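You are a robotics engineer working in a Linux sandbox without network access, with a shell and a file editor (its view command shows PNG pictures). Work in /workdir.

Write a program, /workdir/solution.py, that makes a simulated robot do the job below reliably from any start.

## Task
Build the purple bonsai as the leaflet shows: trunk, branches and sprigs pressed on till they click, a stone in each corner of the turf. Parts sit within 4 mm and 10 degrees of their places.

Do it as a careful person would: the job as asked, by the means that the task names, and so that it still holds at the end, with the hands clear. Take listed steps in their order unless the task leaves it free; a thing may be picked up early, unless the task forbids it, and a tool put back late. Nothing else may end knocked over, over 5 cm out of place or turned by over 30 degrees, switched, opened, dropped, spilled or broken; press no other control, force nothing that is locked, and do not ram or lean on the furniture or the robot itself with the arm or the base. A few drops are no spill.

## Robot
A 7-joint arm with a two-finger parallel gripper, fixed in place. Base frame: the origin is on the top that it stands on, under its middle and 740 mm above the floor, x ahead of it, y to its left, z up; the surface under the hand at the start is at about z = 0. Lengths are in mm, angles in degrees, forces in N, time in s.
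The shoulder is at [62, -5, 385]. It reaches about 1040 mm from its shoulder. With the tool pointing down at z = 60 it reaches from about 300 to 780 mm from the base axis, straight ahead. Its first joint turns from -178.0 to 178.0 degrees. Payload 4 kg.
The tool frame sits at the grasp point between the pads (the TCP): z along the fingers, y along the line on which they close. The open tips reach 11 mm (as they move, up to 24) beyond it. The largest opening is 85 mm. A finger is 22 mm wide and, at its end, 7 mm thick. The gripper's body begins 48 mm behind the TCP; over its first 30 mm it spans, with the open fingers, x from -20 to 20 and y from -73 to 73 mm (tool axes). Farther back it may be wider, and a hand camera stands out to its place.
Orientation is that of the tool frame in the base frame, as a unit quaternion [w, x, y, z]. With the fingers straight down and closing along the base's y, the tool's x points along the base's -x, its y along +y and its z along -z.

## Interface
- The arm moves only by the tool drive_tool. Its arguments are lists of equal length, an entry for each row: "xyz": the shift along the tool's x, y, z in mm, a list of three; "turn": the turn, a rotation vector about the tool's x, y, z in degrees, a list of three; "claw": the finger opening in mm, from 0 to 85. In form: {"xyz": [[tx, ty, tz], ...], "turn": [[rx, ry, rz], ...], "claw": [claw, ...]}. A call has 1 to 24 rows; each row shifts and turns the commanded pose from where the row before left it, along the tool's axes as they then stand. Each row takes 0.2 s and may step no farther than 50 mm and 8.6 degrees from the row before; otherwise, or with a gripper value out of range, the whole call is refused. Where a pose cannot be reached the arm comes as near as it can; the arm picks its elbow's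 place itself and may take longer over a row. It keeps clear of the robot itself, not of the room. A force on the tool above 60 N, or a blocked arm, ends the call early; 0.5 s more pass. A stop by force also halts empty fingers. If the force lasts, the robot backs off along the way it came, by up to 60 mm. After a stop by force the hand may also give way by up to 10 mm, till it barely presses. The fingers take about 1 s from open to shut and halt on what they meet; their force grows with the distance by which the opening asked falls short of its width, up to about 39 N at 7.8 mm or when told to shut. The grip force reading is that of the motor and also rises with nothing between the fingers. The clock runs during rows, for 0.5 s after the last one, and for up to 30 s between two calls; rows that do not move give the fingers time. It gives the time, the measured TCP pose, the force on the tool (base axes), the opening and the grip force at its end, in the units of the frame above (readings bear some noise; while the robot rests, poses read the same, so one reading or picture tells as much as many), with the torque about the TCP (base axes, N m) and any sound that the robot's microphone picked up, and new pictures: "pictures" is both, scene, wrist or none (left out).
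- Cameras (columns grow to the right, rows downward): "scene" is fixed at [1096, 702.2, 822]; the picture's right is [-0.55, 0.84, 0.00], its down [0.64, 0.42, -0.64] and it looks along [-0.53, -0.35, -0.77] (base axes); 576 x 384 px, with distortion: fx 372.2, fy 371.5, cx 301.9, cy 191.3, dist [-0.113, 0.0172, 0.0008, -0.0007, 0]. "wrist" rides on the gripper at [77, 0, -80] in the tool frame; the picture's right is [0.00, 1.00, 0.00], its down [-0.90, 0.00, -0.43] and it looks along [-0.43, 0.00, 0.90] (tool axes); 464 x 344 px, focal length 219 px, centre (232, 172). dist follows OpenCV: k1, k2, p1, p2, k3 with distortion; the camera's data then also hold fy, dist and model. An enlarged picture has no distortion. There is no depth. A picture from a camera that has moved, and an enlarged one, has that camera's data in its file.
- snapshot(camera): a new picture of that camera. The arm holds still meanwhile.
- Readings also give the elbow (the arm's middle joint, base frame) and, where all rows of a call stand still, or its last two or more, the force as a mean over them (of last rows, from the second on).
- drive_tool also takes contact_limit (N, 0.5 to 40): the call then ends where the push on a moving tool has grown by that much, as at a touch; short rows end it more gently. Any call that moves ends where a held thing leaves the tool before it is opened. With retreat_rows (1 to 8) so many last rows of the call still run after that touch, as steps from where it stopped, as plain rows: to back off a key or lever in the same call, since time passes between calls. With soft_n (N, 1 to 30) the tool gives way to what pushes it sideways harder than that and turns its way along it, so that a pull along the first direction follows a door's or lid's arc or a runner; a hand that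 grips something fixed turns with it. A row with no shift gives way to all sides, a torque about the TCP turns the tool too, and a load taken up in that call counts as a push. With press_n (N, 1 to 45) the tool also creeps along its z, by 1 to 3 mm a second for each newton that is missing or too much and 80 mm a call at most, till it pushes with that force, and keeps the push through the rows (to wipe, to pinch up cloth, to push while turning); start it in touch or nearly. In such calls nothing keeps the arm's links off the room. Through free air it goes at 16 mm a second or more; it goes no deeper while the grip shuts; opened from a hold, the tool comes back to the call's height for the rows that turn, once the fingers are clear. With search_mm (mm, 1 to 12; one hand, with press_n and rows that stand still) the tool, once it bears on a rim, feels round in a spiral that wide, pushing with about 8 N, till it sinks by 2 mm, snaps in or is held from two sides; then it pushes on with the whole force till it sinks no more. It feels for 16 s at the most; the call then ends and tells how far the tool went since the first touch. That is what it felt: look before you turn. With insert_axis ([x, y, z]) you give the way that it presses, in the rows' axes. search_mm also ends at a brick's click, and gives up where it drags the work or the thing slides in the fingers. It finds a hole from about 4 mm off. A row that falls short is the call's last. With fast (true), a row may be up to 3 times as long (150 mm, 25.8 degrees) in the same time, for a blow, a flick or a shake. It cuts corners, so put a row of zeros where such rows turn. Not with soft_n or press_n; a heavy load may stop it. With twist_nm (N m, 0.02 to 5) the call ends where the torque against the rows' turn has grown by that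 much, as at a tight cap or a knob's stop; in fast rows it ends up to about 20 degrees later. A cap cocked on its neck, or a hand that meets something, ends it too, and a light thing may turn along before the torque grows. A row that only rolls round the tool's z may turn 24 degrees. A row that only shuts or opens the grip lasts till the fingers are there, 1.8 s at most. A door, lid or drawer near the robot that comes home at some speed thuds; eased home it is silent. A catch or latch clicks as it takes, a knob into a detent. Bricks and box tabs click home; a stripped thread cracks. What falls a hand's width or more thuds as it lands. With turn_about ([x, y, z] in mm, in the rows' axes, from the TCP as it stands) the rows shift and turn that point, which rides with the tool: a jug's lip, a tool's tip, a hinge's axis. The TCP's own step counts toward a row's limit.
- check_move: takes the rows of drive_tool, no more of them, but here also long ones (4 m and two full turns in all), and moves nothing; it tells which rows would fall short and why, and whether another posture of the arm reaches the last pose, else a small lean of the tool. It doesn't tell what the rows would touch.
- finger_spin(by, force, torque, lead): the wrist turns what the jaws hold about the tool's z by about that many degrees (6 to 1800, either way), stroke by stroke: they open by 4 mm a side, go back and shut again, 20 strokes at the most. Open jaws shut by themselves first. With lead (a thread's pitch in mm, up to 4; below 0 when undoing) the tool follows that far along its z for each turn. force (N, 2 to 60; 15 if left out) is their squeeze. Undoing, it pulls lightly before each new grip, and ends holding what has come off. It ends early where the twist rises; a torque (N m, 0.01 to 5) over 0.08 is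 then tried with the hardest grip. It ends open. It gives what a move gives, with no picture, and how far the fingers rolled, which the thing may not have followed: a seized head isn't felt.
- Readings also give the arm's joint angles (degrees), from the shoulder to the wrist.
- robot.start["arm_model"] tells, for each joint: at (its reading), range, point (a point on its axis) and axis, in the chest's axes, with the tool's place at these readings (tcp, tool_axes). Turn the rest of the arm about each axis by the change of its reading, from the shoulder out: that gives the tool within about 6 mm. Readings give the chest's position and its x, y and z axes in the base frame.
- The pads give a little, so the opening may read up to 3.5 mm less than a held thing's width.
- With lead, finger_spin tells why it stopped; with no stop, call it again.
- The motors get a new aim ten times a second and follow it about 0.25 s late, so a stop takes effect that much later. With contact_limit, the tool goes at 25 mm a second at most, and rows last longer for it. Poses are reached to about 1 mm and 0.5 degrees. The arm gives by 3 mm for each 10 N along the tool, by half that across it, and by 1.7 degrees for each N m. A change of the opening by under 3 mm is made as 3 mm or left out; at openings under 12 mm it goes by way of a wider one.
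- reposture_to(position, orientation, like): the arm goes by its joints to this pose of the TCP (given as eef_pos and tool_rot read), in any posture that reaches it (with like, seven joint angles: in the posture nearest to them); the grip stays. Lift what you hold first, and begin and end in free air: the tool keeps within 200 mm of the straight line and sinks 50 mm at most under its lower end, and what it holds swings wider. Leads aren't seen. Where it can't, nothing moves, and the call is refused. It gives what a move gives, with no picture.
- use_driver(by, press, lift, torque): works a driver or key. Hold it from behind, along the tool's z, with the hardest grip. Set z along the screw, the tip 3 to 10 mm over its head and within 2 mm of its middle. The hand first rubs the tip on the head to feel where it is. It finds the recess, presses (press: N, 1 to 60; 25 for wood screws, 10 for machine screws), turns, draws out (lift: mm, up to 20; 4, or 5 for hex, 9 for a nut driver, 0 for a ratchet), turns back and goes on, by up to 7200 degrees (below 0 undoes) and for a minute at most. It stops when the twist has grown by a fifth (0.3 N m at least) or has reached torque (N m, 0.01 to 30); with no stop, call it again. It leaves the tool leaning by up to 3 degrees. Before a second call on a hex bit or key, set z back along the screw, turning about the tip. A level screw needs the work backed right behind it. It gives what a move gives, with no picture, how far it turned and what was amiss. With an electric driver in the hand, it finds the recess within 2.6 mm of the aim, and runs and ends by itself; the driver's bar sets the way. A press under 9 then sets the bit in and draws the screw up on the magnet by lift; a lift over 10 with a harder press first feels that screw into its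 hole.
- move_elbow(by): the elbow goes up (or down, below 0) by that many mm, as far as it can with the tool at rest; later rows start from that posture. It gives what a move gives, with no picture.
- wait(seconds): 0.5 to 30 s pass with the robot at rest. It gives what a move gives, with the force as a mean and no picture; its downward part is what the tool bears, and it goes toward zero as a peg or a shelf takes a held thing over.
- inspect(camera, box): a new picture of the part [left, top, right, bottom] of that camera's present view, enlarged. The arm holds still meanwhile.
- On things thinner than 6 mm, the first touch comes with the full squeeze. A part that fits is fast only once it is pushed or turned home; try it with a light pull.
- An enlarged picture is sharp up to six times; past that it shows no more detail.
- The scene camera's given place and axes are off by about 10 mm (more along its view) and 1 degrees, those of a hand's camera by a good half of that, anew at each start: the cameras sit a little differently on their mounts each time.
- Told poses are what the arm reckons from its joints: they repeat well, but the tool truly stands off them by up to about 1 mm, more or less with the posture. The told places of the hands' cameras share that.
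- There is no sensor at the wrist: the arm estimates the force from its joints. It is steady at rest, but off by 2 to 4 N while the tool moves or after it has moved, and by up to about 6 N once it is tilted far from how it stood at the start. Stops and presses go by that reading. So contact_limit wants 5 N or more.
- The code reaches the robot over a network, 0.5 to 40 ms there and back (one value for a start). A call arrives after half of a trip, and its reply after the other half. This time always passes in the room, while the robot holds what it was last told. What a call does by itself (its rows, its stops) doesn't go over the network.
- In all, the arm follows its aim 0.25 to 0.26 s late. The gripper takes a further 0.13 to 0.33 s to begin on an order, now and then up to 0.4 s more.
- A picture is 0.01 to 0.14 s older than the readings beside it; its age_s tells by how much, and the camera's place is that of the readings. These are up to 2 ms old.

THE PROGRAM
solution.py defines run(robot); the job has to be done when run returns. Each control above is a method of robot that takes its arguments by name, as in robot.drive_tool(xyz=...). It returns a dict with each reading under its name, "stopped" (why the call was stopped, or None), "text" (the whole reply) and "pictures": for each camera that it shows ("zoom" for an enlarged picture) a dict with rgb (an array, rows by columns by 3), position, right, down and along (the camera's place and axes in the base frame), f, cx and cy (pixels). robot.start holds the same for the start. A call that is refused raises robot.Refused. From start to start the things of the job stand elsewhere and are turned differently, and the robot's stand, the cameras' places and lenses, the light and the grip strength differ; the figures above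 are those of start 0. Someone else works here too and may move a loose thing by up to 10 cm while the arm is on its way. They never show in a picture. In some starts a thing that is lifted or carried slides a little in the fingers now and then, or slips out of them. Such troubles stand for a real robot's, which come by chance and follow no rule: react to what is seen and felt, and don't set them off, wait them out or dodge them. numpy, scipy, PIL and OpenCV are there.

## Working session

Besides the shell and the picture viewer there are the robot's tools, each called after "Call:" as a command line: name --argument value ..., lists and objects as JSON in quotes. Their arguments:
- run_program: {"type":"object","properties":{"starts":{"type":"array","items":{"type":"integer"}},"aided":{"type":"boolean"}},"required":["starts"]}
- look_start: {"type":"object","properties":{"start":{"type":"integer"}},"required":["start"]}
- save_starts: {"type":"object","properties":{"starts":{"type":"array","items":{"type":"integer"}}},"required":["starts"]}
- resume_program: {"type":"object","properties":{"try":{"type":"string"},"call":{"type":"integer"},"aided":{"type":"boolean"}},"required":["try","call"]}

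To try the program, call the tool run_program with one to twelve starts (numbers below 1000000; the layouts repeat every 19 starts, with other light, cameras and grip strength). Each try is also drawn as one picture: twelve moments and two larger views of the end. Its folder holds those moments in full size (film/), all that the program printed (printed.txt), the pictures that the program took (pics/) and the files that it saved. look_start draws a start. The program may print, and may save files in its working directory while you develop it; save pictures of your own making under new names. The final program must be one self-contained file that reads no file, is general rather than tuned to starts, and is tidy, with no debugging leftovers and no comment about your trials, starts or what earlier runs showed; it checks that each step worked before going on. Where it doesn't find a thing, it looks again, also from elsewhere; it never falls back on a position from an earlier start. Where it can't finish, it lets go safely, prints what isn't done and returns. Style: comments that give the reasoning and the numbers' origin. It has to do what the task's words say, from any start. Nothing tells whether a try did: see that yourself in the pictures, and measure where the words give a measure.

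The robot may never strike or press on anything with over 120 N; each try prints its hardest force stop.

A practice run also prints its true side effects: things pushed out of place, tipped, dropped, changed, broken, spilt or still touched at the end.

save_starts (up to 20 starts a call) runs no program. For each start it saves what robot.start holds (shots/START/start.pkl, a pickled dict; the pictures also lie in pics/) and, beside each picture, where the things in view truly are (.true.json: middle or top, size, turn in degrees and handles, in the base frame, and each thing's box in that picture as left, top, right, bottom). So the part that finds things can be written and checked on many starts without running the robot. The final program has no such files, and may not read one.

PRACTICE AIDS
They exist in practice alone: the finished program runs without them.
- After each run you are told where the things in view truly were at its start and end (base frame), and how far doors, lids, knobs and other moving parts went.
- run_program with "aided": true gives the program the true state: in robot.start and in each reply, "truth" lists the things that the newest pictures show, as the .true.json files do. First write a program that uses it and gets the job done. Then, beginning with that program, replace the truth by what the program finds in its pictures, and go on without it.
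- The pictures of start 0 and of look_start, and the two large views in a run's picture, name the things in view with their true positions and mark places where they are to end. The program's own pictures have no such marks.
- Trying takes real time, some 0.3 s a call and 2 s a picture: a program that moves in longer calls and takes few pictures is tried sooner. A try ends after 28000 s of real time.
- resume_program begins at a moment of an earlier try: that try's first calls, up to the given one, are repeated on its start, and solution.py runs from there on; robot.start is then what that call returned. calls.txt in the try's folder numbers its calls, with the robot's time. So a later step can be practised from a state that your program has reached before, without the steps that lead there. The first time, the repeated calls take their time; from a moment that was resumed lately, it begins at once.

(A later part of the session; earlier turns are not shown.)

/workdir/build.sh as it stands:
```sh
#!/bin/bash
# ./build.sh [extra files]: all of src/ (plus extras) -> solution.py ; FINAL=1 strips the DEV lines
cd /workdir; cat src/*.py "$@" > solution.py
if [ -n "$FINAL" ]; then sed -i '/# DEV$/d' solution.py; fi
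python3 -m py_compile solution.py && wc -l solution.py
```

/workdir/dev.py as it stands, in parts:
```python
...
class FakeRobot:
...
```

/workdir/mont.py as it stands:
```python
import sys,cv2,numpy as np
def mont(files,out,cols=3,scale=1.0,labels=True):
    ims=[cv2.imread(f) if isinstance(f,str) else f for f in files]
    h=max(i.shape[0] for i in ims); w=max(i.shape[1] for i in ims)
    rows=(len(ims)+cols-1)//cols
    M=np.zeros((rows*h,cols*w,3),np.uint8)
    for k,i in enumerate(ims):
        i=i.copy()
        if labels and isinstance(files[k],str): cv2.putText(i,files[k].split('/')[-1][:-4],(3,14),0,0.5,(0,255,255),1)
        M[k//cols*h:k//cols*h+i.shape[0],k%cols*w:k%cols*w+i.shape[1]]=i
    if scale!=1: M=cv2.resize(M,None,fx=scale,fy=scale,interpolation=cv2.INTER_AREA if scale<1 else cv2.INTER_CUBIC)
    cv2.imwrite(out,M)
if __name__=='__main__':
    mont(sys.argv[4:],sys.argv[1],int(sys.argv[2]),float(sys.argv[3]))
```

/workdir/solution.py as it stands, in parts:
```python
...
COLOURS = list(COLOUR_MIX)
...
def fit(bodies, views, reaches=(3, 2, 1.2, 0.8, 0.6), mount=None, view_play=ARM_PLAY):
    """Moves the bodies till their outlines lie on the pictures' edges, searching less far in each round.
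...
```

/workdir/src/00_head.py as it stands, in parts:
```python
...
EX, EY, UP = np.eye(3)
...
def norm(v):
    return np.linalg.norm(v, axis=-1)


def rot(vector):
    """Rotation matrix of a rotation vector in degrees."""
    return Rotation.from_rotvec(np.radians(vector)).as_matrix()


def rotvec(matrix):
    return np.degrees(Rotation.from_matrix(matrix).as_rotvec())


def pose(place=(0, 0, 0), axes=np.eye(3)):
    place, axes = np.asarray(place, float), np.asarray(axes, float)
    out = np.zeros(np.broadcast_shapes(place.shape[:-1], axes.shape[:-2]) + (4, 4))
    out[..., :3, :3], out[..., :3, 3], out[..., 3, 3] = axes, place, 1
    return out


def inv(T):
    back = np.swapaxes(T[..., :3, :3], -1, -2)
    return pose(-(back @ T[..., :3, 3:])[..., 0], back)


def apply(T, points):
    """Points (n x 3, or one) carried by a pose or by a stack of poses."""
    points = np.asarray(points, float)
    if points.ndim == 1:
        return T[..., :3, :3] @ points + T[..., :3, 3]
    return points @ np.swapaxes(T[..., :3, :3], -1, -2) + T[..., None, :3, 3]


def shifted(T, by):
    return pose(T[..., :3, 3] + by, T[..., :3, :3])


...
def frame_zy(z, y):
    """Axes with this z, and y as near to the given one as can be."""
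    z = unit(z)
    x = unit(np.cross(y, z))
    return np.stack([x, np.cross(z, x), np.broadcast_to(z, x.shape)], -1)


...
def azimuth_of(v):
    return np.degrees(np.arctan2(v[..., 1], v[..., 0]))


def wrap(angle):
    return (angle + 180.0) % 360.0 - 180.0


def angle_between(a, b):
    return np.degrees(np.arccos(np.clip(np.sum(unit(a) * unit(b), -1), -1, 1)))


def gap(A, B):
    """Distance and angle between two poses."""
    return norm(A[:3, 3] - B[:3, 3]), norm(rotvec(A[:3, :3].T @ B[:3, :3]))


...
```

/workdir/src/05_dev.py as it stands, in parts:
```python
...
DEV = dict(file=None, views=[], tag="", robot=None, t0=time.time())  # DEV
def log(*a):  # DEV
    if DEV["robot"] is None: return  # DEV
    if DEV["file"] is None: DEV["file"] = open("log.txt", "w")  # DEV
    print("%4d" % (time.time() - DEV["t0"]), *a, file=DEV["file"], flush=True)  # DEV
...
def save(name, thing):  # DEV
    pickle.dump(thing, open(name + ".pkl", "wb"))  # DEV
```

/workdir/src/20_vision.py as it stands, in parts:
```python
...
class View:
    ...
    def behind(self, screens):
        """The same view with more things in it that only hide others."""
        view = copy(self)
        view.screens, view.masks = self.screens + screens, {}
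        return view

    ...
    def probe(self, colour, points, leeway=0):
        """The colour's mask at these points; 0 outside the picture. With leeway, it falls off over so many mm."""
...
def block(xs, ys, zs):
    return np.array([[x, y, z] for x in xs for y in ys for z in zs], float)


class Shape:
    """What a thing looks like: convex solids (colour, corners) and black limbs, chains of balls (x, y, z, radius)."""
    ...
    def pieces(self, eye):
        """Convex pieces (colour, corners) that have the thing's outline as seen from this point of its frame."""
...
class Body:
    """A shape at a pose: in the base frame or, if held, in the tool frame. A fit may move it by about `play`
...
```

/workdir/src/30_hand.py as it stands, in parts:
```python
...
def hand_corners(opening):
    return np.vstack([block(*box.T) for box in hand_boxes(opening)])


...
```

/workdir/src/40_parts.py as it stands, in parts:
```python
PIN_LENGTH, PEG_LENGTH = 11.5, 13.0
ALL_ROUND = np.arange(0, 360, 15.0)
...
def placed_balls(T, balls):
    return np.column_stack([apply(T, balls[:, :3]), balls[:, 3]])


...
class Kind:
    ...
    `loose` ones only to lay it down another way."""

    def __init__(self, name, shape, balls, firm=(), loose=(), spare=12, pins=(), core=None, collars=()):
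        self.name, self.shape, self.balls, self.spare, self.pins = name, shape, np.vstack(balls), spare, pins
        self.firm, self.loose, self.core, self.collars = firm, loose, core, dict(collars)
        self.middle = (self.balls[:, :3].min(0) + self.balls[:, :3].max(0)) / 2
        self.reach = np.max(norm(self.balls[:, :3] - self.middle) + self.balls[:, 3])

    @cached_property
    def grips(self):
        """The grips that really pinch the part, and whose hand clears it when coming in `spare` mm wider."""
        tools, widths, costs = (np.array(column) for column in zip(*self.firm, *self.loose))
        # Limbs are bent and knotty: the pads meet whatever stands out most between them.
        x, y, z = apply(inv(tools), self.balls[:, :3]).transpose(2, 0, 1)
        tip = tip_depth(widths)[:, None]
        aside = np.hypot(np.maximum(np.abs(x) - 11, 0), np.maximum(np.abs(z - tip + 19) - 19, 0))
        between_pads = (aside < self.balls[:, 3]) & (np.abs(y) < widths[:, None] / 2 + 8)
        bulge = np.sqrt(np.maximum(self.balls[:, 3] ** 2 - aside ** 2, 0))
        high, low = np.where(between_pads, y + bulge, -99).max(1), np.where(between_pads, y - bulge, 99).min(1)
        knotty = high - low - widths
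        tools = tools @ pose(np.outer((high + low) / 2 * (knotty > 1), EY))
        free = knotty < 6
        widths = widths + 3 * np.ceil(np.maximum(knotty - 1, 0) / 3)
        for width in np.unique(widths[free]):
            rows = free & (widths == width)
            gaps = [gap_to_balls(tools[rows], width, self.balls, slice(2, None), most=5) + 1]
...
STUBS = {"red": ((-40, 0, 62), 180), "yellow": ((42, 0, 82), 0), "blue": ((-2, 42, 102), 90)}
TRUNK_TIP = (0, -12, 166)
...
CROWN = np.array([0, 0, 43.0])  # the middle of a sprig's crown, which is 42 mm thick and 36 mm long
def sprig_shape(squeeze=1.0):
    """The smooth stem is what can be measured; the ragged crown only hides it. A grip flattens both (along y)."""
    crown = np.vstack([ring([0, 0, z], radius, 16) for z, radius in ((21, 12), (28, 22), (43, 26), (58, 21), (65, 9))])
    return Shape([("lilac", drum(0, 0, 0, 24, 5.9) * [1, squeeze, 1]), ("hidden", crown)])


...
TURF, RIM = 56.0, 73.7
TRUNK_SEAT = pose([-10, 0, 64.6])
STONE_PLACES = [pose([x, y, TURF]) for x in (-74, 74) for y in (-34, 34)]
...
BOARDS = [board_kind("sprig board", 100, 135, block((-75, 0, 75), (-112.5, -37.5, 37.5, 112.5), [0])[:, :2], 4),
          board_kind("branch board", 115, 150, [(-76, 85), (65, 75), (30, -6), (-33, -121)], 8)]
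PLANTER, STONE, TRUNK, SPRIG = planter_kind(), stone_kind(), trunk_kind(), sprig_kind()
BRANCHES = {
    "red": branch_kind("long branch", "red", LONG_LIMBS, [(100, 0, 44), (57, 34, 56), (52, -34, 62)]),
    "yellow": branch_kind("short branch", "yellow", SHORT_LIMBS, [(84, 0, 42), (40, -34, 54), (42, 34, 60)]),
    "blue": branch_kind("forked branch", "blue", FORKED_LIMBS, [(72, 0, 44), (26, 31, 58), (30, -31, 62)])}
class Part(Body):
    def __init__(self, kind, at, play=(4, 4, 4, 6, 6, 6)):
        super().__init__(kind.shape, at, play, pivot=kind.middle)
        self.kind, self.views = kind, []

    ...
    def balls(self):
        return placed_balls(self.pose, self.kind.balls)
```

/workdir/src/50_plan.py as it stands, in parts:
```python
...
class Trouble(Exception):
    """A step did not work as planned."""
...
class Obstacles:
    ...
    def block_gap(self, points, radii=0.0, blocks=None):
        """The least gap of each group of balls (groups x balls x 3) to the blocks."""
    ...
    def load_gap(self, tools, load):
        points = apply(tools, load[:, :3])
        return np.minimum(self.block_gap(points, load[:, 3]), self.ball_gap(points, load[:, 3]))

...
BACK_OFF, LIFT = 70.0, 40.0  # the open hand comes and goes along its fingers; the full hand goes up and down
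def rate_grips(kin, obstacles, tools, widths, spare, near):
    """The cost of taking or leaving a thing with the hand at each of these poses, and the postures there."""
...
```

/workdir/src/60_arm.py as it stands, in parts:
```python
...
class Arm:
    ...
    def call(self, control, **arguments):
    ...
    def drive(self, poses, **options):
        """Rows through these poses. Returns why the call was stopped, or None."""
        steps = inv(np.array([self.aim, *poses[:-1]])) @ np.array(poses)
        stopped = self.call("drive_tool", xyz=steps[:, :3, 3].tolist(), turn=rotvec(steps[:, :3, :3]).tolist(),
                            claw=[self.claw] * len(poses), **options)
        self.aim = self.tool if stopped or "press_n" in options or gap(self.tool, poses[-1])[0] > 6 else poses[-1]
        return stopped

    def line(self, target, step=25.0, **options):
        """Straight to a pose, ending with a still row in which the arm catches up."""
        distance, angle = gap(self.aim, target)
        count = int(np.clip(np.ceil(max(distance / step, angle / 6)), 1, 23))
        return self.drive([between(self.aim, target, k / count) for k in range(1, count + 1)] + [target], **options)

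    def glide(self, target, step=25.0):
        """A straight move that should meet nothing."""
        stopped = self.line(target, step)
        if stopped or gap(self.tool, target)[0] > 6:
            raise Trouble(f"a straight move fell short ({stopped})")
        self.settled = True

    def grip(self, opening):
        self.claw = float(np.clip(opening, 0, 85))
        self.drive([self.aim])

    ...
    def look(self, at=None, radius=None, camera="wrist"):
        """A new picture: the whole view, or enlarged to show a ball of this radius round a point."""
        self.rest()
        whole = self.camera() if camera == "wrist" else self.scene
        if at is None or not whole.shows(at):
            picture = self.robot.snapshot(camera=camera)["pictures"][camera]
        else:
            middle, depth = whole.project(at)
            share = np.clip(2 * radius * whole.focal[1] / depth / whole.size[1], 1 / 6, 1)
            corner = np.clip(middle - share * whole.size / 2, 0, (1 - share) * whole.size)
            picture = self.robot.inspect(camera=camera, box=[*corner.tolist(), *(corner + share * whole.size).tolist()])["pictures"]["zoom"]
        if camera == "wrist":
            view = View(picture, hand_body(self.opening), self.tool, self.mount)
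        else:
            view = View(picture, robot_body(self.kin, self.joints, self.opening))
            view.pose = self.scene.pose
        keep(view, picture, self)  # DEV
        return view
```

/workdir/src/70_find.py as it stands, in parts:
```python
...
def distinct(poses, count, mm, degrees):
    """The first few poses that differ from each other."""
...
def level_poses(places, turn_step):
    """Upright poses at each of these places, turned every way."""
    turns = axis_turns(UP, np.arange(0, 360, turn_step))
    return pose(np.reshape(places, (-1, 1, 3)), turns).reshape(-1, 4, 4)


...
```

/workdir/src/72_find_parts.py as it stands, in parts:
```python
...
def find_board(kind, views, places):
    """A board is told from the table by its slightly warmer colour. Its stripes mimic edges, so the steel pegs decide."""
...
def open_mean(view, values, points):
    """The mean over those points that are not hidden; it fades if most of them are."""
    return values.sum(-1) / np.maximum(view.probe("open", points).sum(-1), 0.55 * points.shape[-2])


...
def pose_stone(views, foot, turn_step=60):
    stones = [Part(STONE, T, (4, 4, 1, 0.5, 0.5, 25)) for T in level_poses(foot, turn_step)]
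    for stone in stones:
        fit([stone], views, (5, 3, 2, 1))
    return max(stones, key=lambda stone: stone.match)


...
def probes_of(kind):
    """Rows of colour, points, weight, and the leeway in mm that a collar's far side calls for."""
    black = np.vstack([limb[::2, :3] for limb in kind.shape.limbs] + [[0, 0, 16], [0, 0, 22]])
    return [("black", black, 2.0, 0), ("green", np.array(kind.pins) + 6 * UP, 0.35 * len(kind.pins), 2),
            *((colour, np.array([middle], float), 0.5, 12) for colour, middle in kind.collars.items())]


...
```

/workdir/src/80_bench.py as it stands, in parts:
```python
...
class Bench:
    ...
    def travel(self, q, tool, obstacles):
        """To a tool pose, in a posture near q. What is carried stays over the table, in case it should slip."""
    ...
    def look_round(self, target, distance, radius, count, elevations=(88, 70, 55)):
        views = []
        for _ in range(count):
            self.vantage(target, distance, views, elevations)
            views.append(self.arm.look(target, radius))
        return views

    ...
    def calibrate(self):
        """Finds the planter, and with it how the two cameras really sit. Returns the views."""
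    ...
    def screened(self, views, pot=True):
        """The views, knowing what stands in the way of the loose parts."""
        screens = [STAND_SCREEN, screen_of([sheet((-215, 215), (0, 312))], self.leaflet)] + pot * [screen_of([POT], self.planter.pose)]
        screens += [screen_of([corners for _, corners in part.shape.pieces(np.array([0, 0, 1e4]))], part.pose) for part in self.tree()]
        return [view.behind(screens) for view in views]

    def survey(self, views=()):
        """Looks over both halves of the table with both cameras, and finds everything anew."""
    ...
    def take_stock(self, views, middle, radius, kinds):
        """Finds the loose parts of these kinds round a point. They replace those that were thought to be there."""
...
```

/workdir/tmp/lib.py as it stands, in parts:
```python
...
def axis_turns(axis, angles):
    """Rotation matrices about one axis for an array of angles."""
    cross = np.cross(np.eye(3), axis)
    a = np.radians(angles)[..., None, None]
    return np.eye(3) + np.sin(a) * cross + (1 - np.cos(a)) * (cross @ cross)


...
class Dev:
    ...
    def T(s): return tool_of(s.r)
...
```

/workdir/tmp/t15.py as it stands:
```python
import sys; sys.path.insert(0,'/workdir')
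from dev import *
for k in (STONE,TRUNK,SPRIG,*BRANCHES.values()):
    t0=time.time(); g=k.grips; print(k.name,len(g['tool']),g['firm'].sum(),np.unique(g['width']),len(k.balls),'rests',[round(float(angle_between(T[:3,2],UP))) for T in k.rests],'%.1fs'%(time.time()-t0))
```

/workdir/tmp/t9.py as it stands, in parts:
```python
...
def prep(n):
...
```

```bash
cd /workdir && python3 - <<'E'
s=open('/workdir/src/40_parts.py').read()
s=s.replace('''    @cached_property
    def rests(self):
        """The poses in which it lies safely on a level top at z = 0, its middle over the origin: the faces of its
        hull that have the centre of mass well inside."""
        corners = np.vstack([c for _, c in self.shape.pieces(np.array([1e4, 0, 0]))] if self.shape.limbs else self.balls[:, :3])
''','''    @cached_property
    def rests(self):
        """The poses in which it lies safely on a level top at z = 0, its middle over the origin: the faces of its
        hull that have the centre of mass well inside. A sprig lies on any side of its crown."""
        if self is STONE:
            return [np.eye(4)]
        if self is SPRIG:
            return list(pose([-30, 0, 21.5], rot(90 * EY) @ axis_turns(UP, ALL_ROUND[::2])))
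        corners = np.vstack([corners for _, corners in self.shape.pieces(np.array([1e4, 0, 0]))])
''')
open('/workdir/src/40_parts.py','w').write(s)
E
python3 tmp/t15.py
cat > src/85_hold.py <<'E'
# ---------------------------------------------------------------- taking, holding and laying down

class Step:
    """One part's place on the planter, and how far the peg or pin there goes into it."""

    def __init__(self, name, kind, seat, depth=0.0, mate=None):
        self.name, self.kind, self.seat, self.depth, self.mate = name, kind, seat, depth, mate
        self.turns = level_poses([0, 0, 0], 15 if kind is SPRIG else 360)  # a sprig is round


def leaflet_steps():
    """In the leaflet's order. Within one of its pictures the lower pins come first, while the hand has room there."""
    steps = [Step(f"stone {k + 1}", STONE, place) for k, place in enumerate(STONE_PLACES)] + [Step("trunk", TRUNK, TRUNK_SEAT, 17.4)]
    pins = {"trunk": [("trunk's tip", TRUNK_SEAT @ pose(TRUNK_TIP))]}
    for colour, (top, azimuth) in STUBS.items():
        kind, seat = BRANCHES[colour], TRUNK_SEAT @ pose(top, rot(azimuth * UP))
        steps.append(Step(kind.name, kind, seat, PEG_LENGTH))
        pins[colour] = [(f"{kind.name}'s pin {k + 1}", seat @ pose(pin)) for k, pin in enumerate(kind.pins)]
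    for group in (pins["trunk"] + pins["blue"], pins["red"], pins["yellow"]):
        steps += [Step(f"sprig on the {name}", SPRIG, seat, PIN_LENGTH) for name, seat in sorted(group, key=lambda pin: pin[1][2, 3])]
    return steps


class Handler(Bench):
    def rate(self, kind, poses, chosen, obstacles):
        """Costs and postures (poses x chosen grips) of the hand at a part that stands at one of these poses."""
        tools = (np.reshape(poses, (-1, 1, 4, 4)) @ kind.grips["tool"][chosen])
        widths = np.broadcast_to(kind.grips["width"][chosen], tools.shape[:2])
        cost, q = rate_grips(self.kin, obstacles, tools.reshape(-1, 4, 4), widths.ravel(), kind.spare, self.arm.joints)
        return cost.reshape(tools.shape[:2]), q.reshape(*tools.shape[:2], 7)

    def seat_costs(self, step, without):
        """For each grip, the cost of putting the part in its place with it."""
        grips = step.kind.grips
        cost = np.full(len(grips["tool"]), np.inf)
        cost[grips["firm"]] = self.rate(step.kind, self.planter.pose @ step.seat, grips["firm"], self.obstacles(without))[0][0]
        if step.kind is SPRIG:  # grips that differ only by a turn about the stem serve alike
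            family = np.unique(grips["tool"][:, 2].round(2) + 0.0, axis=0, return_inverse=True)[1].ravel()
            cost = np.array([cost[family == k].min() for k in range(family.max() + 1)])[family]
        return cost + grips["cost"]

    def pick_costs(self, part):
        cost, q = self.rate(part.kind, part.pose, slice(None), self.obstacles(part))
        return cost[0] + part.tried * 3, q[0]

    def free_spots(self, obstacles, count=5):
        """Places on the bare table with much room round them and in easy reach."""
        places = apply(self.table, block(np.arange(-540, 541, 20), np.arange(100, 500, 20), [0]))
        room = cKDTree(obstacles.balls[obstacles.balls[:, 2] < 250, :2]).query(places[:, :2])[0]
        merit = np.minimum(room, 130) - 0.3 * np.maximum(np.abs(norm(places - self.kin.shoulder * [1, 1, 0]) - 560) - 120, 0)
        merit[obstacles.block_gap((places + 12 * UP)[:, None]) < 10] = -np.inf
        return [T[:3, 3] for T in distinct(pose(places[np.argsort(-merit)]), count, 55, 0)]

    def plan_rests(self, kind, seat_cost, obstacles):
        """Poses to lay a part down in, each with the cost of getting it from there to its place."""
        rests = (level_poses(self.free_spots(obstacles), 30)[:, None] @ np.array(kind.rests)).reshape(-1, 4, 4)
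        rests = rests[obstacles.load_gap(shifted(rests, 9 * UP), kind.balls) > 6]
        finals = some_best(seat_cost, 60)
        if not len(rests) or not len(finals):
            raise Trouble(f"no way to turn the {kind.name} over")
        onward = (self.rate(kind, rests, finals, obstacles)[0] + seat_cost[finals]).min(1)
        return rests, np.minimum(onward, 25)  # a poor rest may still lead to a better one

    def locate(self, part):
        """Looks at a part from two sides, and farther round if it is not there any more."""
        DEV["tag"] = "locate"  # DEV
        for distance, radius in ((230, part.kind.reach + 55), (330, part.kind.reach + 130)):
            views = self.look_round(part.middle, distance, radius, 2 if distance < 300 else 3, (88, 70, 55, 42))
            kinds = {SPRIG, STONE, part.kind} if distance < 300 else {SPRIG, STONE, *BLACK_KINDS}
            found = [new for new in self.take_stock(views, part.middle, radius - 15, kinds) if new.kind is part.kind]
            if found:
                new = min(found, key=lambda new: norm(new.middle - part.middle))
                if distance > 300:
                    raise Trouble(f"the {part.kind.name} lies elsewhere")
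                new.tried = part.tried if norm(new.middle - part.middle) < 6 else 0
                sharpen(new, new.views)
                return new
        self.loose = [other for other in self.loose if other is not part]
        raise Trouble(f"the {part.kind.name} is gone")

    def fetch(self, step):
        """Takes a part for this step, if need be by way of laying it down otherwise. Returns when it is held ready."""
        kind = step.kind
        for _ in range(4):
            if not any(part.kind is kind for part in self.loose):
                self.survey()
            parts = [part for part in self.loose if part.kind is kind]
            if not parts:
                raise Trouble(f"no {kind.name} is to be found")
            seat_cost = self.seat_costs(step, parts[0] if len(parts) == 1 else None)
            costs = [self.pick_costs(part)[0] for part in parts]
            ranks = [min((cost + seat_cost).min(), cost.min() + 20, 60) + 4 * part.failures for cost, part in zip(costs, parts)]
            log("ranks", np.array(ranks))  # DEV
            self.target = parts[np.argmin(ranks)]
            part = self.target = self.locate(self.target)
            cost, q = self.pick_costs(part)
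            log("pick", np.isfinite(cost).sum(), "seat", np.isfinite(seat_cost).sum(), "both", np.isfinite(cost + seat_cost).sum(), "best %.1f" % (cost + seat_cost).min())  # DEV
            if (cost + seat_cost).min() < 12:
                return self.pick(part, cost + seat_cost, q)
            obstacles = self.obstacles(part)
            rests, onward = self.plan_rests(kind, seat_cost, obstacles)
            picks, best = some_best(cost + kind.grips["cost"], 60), some_best(onward, 100)
            total = np.full(len(cost), np.inf)
            if len(picks):
                total[picks] = (self.rate(kind, rests[best], picks, obstacles)[0] + onward[best, None]).min(0)
            total += cost + kind.grips["cost"]
            log("regrasp %.1f" % total.min(), len(rests))  # DEV
            if (cost + seat_cost).min() < total.min() + 4:
                return self.pick(part, cost + seat_cost, q)
            self.pick(part, total, q)
            self.lay_down(rests, onward)
        raise Trouble(f"the {kind.name} does not come to lie in a useful way")

    def pick(self, part, cost, q):
        arm, kind, grips = self.arm, part.kind, part.kind.grips
        for k in np.argsort(cost)[:8]:
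            if np.isfinite(cost[k]):
                arm.grip(grips["width"][k] + kind.spare)
                if self.travel(q[k], part.pose @ grips["tool"][k] @ pose([0, 0, -BACK_OFF]), self.obstacles()):
                    break
        else:
            raise Trouble(f"the {kind.name} is out of reach")
        part.tried = part.tried + (norm(grips["tool"][:, :3, 3] - grips["tool"][k, :3, 3]) < 12) * (angle_between(grips["tool"][:, :3, 1], grips["tool"][k, :3, 1]) < 20)
        log("grip", k, "cost %.1f" % cost[k], "width", grips["width"][k], "z in part", grips["tool"][k, :3, 2], "at", grips["tool"][k, :3, 3], "z", (part.pose @ grips["tool"][k])[:3, 2])  # DEV
        DEV["tag"] = "before"  # DEV
        view = self.screened([arm.look(part.middle, kind.reach + 12)], pot=part.middle[2] < TURF)
        before = part.pose
        if presence(part, view) < 0.3:
            raise Trouble(f"the {kind.name} has been moved")
        sharpen(part, part.views + view)
        log("sharpened", gap(before, part.pose), "match %.2f" % part.match, part.pose[:3, 3], part.pose[:3, 0], part.pose[:3, 2]); note_truth(kind.name)  # DEV
        at = part.pose @ grips["tool"][k]
        at = shifted(at, max(2.0 - apply(at, hand_corners(grips["width"][k]))[:, 2].min(), 0) * UP)
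        arm.glide(at @ pose([0, 0, -38]), 15)
        if arm.line(at, 5, contact_limit=7) and gap(arm.tool, at)[0] > 2.5:
            arm.line(at @ pose([0, 0, -BACK_OFF]), 12)
            raise Trouble(f"the fingers met something on their way to the {kind.name}")
        arm.grip(0)
        arm.rest()
        self.loose.remove(part)
        self.held = Part(kind, inv(arm.tool) @ part.pose, (2.5, 1.0, 2.5, 3, 8, 3))
        self.held.held, self.held.width, self.origin = True, grips["width"][k], part
        self.check_hold()
        if arm.line(shifted(arm.aim, LIFT * UP), 5, contact_limit=25):
            raise Trouble(f"the {kind.name} does not come free")
        self.measure_held()

    def check_hold(self):
        """The pads read up to 3.5 mm under a part's width, a sprig's crown gives by 10 mm, and limbs are knotty."""
        short = self.held.width - self.arm.opening
        if not -6 < short < (14 if self.held.width > 40 else 7) or self.arm.opening < 3:
            raise Trouble(f"the {self.held.kind.name} is not in the fingers")

    def measure_held(self):
        arm, held = self.arm, self.held
        self.check_hold()
        DEV["tag"] = "held"  # DEV
        view = arm.look(apply(arm.tool, held.middle), held.kind.reach + 10)
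        before = held.pose
        find_in_hand(held, view, arm.opening)
        log("in hand", (held.pose - before)[:3, 3], rotvec(held.pose[:3, :3] @ before[:3, :3].T), "match %.2f" % held.match, held.seen, held.spread); note_truth(held.kind.name, arm.tool @ held.pose)  # DEV

    def bring(self, goals, extra=0.0):
        """Carries the held part over the best of these goals, and returns that."""
        held, obstacles = self.held, self.obstacles()
        tools = goals @ inv(held.pose)
        cost, q = rate_grips(self.kin, obstacles, tools, np.full(len(tools), held.width), held.kind.spare, self.arm.joints)
        cost += extra
        log("bring", np.sort(cost)[:4])  # DEV
        for k in np.argsort(cost)[:6]:
            if np.isfinite(cost[k]) and self.travel(q[k], shifted(tools[k], LIFT * UP), obstacles):
                self.check_hold()
                return goals[k]
        raise Trouble(f"no way to carry the {held.kind.name} there")

    def let_go(self):
        arm, held = self.arm, self.held
        arm.grip(held.width + held.kind.spare)
        self.held = None
        arm.line(arm.aim @ pose([0, 0, -BACK_OFF]), 10)

    def lay_down(self, rests, onward):
        arm = self.arm
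        rest = self.bring(rests, onward)
        at = rest @ inv(self.held.pose)
        arm.glide(shifted(at, 8 * UP), 10)
        arm.line(shifted(at, -1 * UP), 2, contact_limit=5)
        self.loose.append(Part(self.held.kind, rest))
        self.let_go()


def some_best(cost, count):
    """Indices of finite costs: the best, and an even spread of the rest for variety."""
    order = np.argsort(cost)[:np.isfinite(cost).sum()]
    rest = order[count // 2:]
    return np.r_[order[:count // 2], rest[::max(2 * len(rest) // count, 1)]].astype(int)


E
cat >> src/72_find_parts.py <<'E'
def presence(part, views):
    """From -1 to 1, how well the views show a part where it is thought to be."""
    if part.kind in (SPRIG, STONE):
        votes, middle = (crown_votes, CROWN) if part.kind is SPRIG else (stone_votes, STONE.middle)
        return np.mean([votes(view, apply(part.pose, middle)[None])[0] for view in views])
    points = apply(part.pose, probes_of(part.kind)[0][1])
    return np.mean([open_mean(view, view.probe("black", points, 6), points) for view in views])


def sharpen(part, views):
    """Betters a pose that is right within a few mm."""
    if part.kind is STONE:
        best = pose_stone(views, part.pose[:3, 3], 45)
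        turned = abs(wrap(azimuth_of(best.pose[:3, 0]) - azimuth_of(part.pose[:3, 0])))
        part.pose, part.match = (part.pose if turned > 20 and part.match else best.pose), best.match
    else:
        fit([part], views, (3, 2, 1.2, 0.8))


def find_in_hand(held, view, opening):
    """The pads centre a part, but it may roll between them or slide."""
    if held.kind is SPRIG:
        held.shape = sprig_shape(min(opening / 40, 1))
        held.pose = pose(held.pose[:3, 3], frame_zy(held.pose[:3, 2], EY))
    fit([held], [view], (5, 4, 3, 2, 1.2, 0.8, 0.6))


E
sed -i 's/        self.kind, self.views = kind, \[\]/        self.kind, self.views = kind, []\n        self.tried, self.failures = 0, 0  # how often each grip on it, and the part as a whole, has failed/' src/40_parts.py
cat >> src/05_dev.py <<'E'
def note_truth(name, mine=None):  # DEV
    things = DEV.get("truth") or []  # DEV
    things = things["things"] if isinstance(things, dict) else things  # DEV
    near = [t for t in things if name in t["name"]]  # DEV
    if near and mine is not None: near = [min(near, key=lambda t: norm(np.array(t["centre"]) - mine[:3, 3]))]  # DEV
    if near: log("   truth", [(t["centre"], t["yaw"], t["tilt"]) for t in near], "" if mine is None else ("mine", mine[:3, 3], mine[:3, 0].round(2).tolist(), mine[:3, 2].round(2).tolist()))  # DEV
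E
python3 - <<'E'
s=open('/workdir/src/60_arm.py').read()
s=s.replace('''            picture = self.robot.snapshot(camera=camera)["pictures"][camera]
''','''            reply = self.robot.snapshot(camera=camera)
''').replace('''            picture = self.robot.inspect(camera=camera, box=[*corner.tolist(), *(corner + share * whole.size).tolist()])["pictures"]["zoom"]
''','''            reply = self.robot.inspect(camera=camera, box=[*corner.tolist(), *(corner + share * whole.size).tolist()])
        picture = reply["pictures"].get("zoom") or reply["pictures"][camera]
        DEV["truth"] = reply.get("truth")  # DEV
''')
s=s.replace('''        self.claw = float(np.clip(opening, 0, 85))
        self.drive([self.aim])''','''        opening = float(np.clip(opening, 0, 85))
        if opening != self.claw:
            self.claw = opening
            self.drive([self.aim])''')
open('/workdir/src/60_arm.py','w').write(s)
E
```

```text
stone 168 168 [27. 35.] 6 rests [0] 0.0s
trunk 1092 882 [13. 16. 18. 19. 21. 24. 27. 31. 34. 37.] 193 rests [74, 89, 72, 69] 0.5s
sprig 1404 1152 [12. 42.] 35 rests [90, 90, 90, 90, 90, 90, 90, 90, 90, 90, 90, 90] 0.1s
long branch 653 555 [ 9. 10. 12. 13. 15. 16. 21. 24. 27.] 118 rests [143, 91, 80, 52, 91, 47, 119, 18, 21, 16] 0.1s
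short branch 650 520 [10. 11. 13. 14. 18. 21. 24. 27.] 111 rests [91, 138, 52, 17, 20, 50, 80, 90, 22, 80] 0.1s
forked branch 534 440 [ 7. 10. 13. 21. 24. 27.] 110 rests [128, 91, 57, 80, 106, 58, 28, 112, 91, 24, 82, 24] 0.1s
```

```bash
cd /workdir && cat > src/90_job.py <<'E'
# ---------------------------------------------------------------- building

class Job(Handler):
    def assembly(self, play, pivot=(0, 0, 0)):
        """The planter and all that is on it, as one body. Stones lie less exactly, so they only hide things."""
        solids, limbs = [(COLOURS[colour], corners) for colour, corners in PLANTER.shape.solids], []
        for step in self.built:
            shape = step.kind.shape
            solids += [("hidden" if step.kind is STONE else COLOURS[colour], apply(step.seat, corners)) for colour, corners in shape.solids]
            limbs += [placed_balls(step.seat, limb) for limb in shape.limbs]
        return Body(Shape(solids, limbs), self.planter.pose, play, pivot=pivot)

    def check_planter(self):
        DEV["tag"] = "planter"  # DEV
        view = self.arm.look(apply(self.planter.pose, [0, 0, 90]), 140)
        body = self.assembly((3, 3, 0.3, 0.05, 0.05, 1.5))
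        fit([body], [view.behind([self.held])], (6, 4, 2.5, 1.5, 1, 0.7))
        log("planter moved", (body.pose - self.planter.pose)[:3, 3], gap(body.pose, self.planter.pose)[1], "match %.2f" % body.match, body.seen)  # DEV
        if body.match < 0.3:
            raise Trouble("the planter has been moved")
        self.planter.pose = body.pose

    def line_up(self, step, place, height):
        """Brings the held part so high over its place, and measures both in one picture. Returns the tool pose
        at which the part is home."""
        arm, held = self.arm, self.held
        arm.glide(shifted(self.planter.pose @ place @ inv(held.pose), height * UP), 8)
        DEV["tag"] = "lineup"  # DEV
        view = arm.look(apply(self.planter.pose @ place, [0, 0, height]), {SPRIG: 30, STONE: 45}.get(step.kind, 60))
        body = self.assembly((1.2, 1.2, 0.4, 0.2, 0.2, 0.5), place[:3, 3])
        before = held.pose
        held.play = np.array([1.0, 0.7, 1.0, 1.5, 2, 1.5])
        fit([held, body], [view])
        log("line up: held", (held.pose - before)[:3, 3], rotvec(held.pose[:3, :3] @ before[:3, :3].T), "match %.2f" % held.match, held.seen, "target", ((body.pose - self.planter.pose) @ place)[:3, 3], "match %.2f" % body.match, body.seen); note_truth(held.kind.name, arm.tool @ held.pose)  # DEV
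        return arm.aim @ inv(arm.tool) @ body.pose @ place @ inv(held.pose)

    def put(self, step):
        arm, held = self.arm, self.held
        goal = self.bring(self.planter.pose @ step.seat @ step.turns)
        place = inv(self.planter.pose) @ goal
        self.check_planter()
        home = self.line_up(step, place, step.depth + 8)
        arm.glide(shifted(home, (step.depth + 4) * UP), 3)
        arm.line(shifted(home, -4 * UP), 2, contact_limit=5 if step.kind is STONE else 8)
        arm.rest()
        log("touch at", (arm.tool - home)[:3, 3])  # DEV
        if step.kind is not STONE:
            down = (-arm.aim[2, :3]).tolist()
            arm.drive([arm.aim] * 4, press_n=25, insert_axis=down, search_mm=4)
            log("pressed at", (arm.tool - home)[:3, 3])  # DEV
            arm.rest()
            log("rested at", (arm.tool - home)[:3, 3])  # DEV
            arm.drive([shifted(arm.aim, 2 * UP)] * 3)
            log("eased at", (arm.tool - home)[:3, 3])  # DEV
        self.let_go()
        step.seat = place
        self.built.append(step)
        DEV["tag"] = "after"  # DEV
        arm.look(apply(self.planter.pose @ place, step.kind.middle), step.kind.reach + 20)
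        note_truth(step.kind.name, self.planter.pose @ place)  # DEV


E
cat > exp/state.py <<'E'
KINDS = {k.name: k for k in (PLANTER, STONE, SPRIG, *BLACK_KINDS, *BOARDS)}
def dump(job, name):
    a = job.arm
    P = lambda p: (p.kind.name, p.pose)
    save(name, dict(table=job.table, leaflet=job.leaflet, planter=job.planter.pose, mount=a.mount, scene=a.scene.pose, cal=a.scene_is_calibrated, aim=a.aim, claw=a.claw,
        boards=[P(p) for p in job.boards], loose=[P(p) for p in job.loose], built=[(s.name, s.seat) for s in job.built],
        held=None if job.held is None else (*P(job.held), job.held.width), t=a.reading["t"], start={k: v for k, v in DEV["start"].items() if k != "truth"}))
    log("STATE", name, "t", a.reading["t"])
def load(robot, path, steps):
    S = pickle.load(open(path, "rb"))
    now = robot.start
    class R:
        start = S["start"]
    job = Job(R); a = job.arm; a.robot = robot; a.reading = now; DEV["start"] = S["start"]
    if "joint angles" not in now: a.call("wait", seconds=0.5)
    a.mount, a.scene.pose, a.scene_is_calibrated, a.aim, a.claw = S["mount"], S["scene"], S["cal"], S["aim"], S["claw"]
    job.table, job.leaflet, job.surveyed = S["table"], S["leaflet"], True
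    job.planter = Part(PLANTER, S["planter"], play=(15, 15, 0.5, 0.05, 0.05, 5))
    job.boards = [Part(KINDS[k], T) for k, T in S["boards"]]; job.loose = [Part(KINDS[k], T) for k, T in S["loose"]]
    for name, seat in S["built"]:
        s = [s for s in steps if s.name == name][0]; s.seat = seat; job.built.append(s)
    if S["held"]:
        k, T, w = S["held"]; job.held = Part(KINDS[k], T, (2.5, 1.0, 2.5, 3, 8, 3)); job.held.held, job.held.width = True, w
        if k == "sprig": job.held.shape = sprig_shape(min(a.opening / 40, 1))
    return job
E
cat > exp/e6.py <<'E'
def run(robot):
    import traceback
    DEV["robot"] = robot; DEV["start"] = robot.start
    job = Job(robot); steps = leaflet_steps()
    try:
        job.survey(job.calibrate()); dump(job, "bench")
        for k, step in enumerate(steps):
            log("=====", step.name)
            job.fetch(step); dump(job, "held%d" % k)
            job.put(step); dump(job, "done%d" % k)
    except Exception as e:
        print("trouble at", len(job.built), repr(e)); log(traceback.format_exc())
    save("views", DEV["views"])
E
./build.sh exp/state.py exp/e6.py
cat > tmp/t16.py <<'E'
# planning dry run on stored survey data
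import sys; sys.path.insert(0,'/workdir'); sys.path.insert(0,'/workdir/tmp')
from t9 import *
import dev
for n in [int(a) for a in sys.argv[1:]]:
    B,V,d=prep(n); V=[copy(v) for v in V]
    for v in V: v.screens=v.screens[:1]; v.masks={}
    job=Job(FakeRobot(pickle.load(open(f'/workdir/shots/{n}/start.pkl','rb')))); job.arm.mount=B['mount']
    job.table,job.leaflet,job.surveyed=B['table'],B['leaflet'],True; job.planter=Part(PLANTER,B['planter'])
    near=[v for v in V if v.tag=='near']+[v for v in V if v.tool is None][3:4]; far=[v for v in V if v.tag=='far']+[v for v in V if v.tool is None][1:2]
    job.boards=[find_board(k,job.screened(s),apply(job.table,block(side*np.arange(100,550,20),np.arange(100,450,20),[0]))) for k,s,side in zip(BOARDS,(near,far),(1,-1))]
    t0=time.time(); job.take_stock([v for v in V if v.tag=='cal']+near+far,apply(job.table,[0,300,0]),800,(SPRIG,STONE,*BLACK_KINDS))
    print(n,len(job.loose),'%.1fs'%(time.time()-t0)); out=[]
    for step in leaflet_steps():
        t0=time.time(); parts=[p for p in job.loose if p.kind is step.kind]
        sc=job.seat_costs(step,parts[0] if len(parts)==1 else None); cs=[job.pick_costs(p)[0] for p in parts]
        k=np.argmin([min((c+sc).min(),c.min()+20,60) for c in cs]); c=cs[k]; txt='%s:%.1f'%(step.kind.name[:3],(c+sc).min())
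        if (c+sc).min()>12:
            ob=job.obstacles(parts[k]); rests,on=job.plan_rests(step.kind,sc,ob); picks,best=some_best(c+step.kind.grips['cost'],60),some_best(on,100)
            tot=(job.rate(step.kind,rests[best],picks,ob)[0]+on[best,None]).min(0)+c[picks] if len(picks) else np.array([np.inf])
            txt+='[pick %.1f seat %.1f regrasp %.1f]'%(c.min(),sc.min(),tot.min())
        out.append(txt+('(%.0fs)'%(time.time()-t0) if time.time()-t0>3 else '')); job.loose.remove(parts[k]); job.built.append(step)
    print('  ',' '.join(out))
E
python3 tmp/t16.py 0 3 6 9 10 12 16 18
```

```text
1947 solution.py
0 17 9.9sTraceback (most recent call last):
  File "/workdir/tmp/t16.py", line 17, in <module>
    k=np.argmin([min((c+sc).min(),c.min()+20,60) for c in cs]); c=cs[k]; txt='%s:%.1f'%(step.kind.name[:3],(c+sc).min())
    return _wrapfunc(a, 'argmin', axis=axis, out=out, **kwds)
    return _wrapit(obj, method, *args, **kwds)
    result = getattr(arr, method)(*args, **kwds)
ValueError: attempt to get argmin of an empty sequence
```

```bash
cd /workdir && ls && wc -l src/*.py exp/*.py
```

```text
__pycache__
build.sh
dev.py
exp
mont.py
pics
runs
shots
solution.py
src
start0
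tmp
   100 src/00_head.py
    23 src/05_dev.py
    93 src/10_kin.py
   327 src/20_vision.py
    68 src/30_hand.py
    42 src/39_limbs.py
   222 src/40_parts.py
   166 src/50_plan.py
   118 src/60_arm.py
   104 src/70_find.py
   207 src/72_find_parts.py
   179 src/80_bench.py
   198 src/85_hold.py
    62 src/90_job.py
    13 exp/e1.py
    34 exp/e2.py
    17 exp/e3.py
    24 exp/e4.py
    32 exp/e5.py
    13 exp/e6.py
    25 exp/state.py
    54 exp/util.py
  2121 total
```

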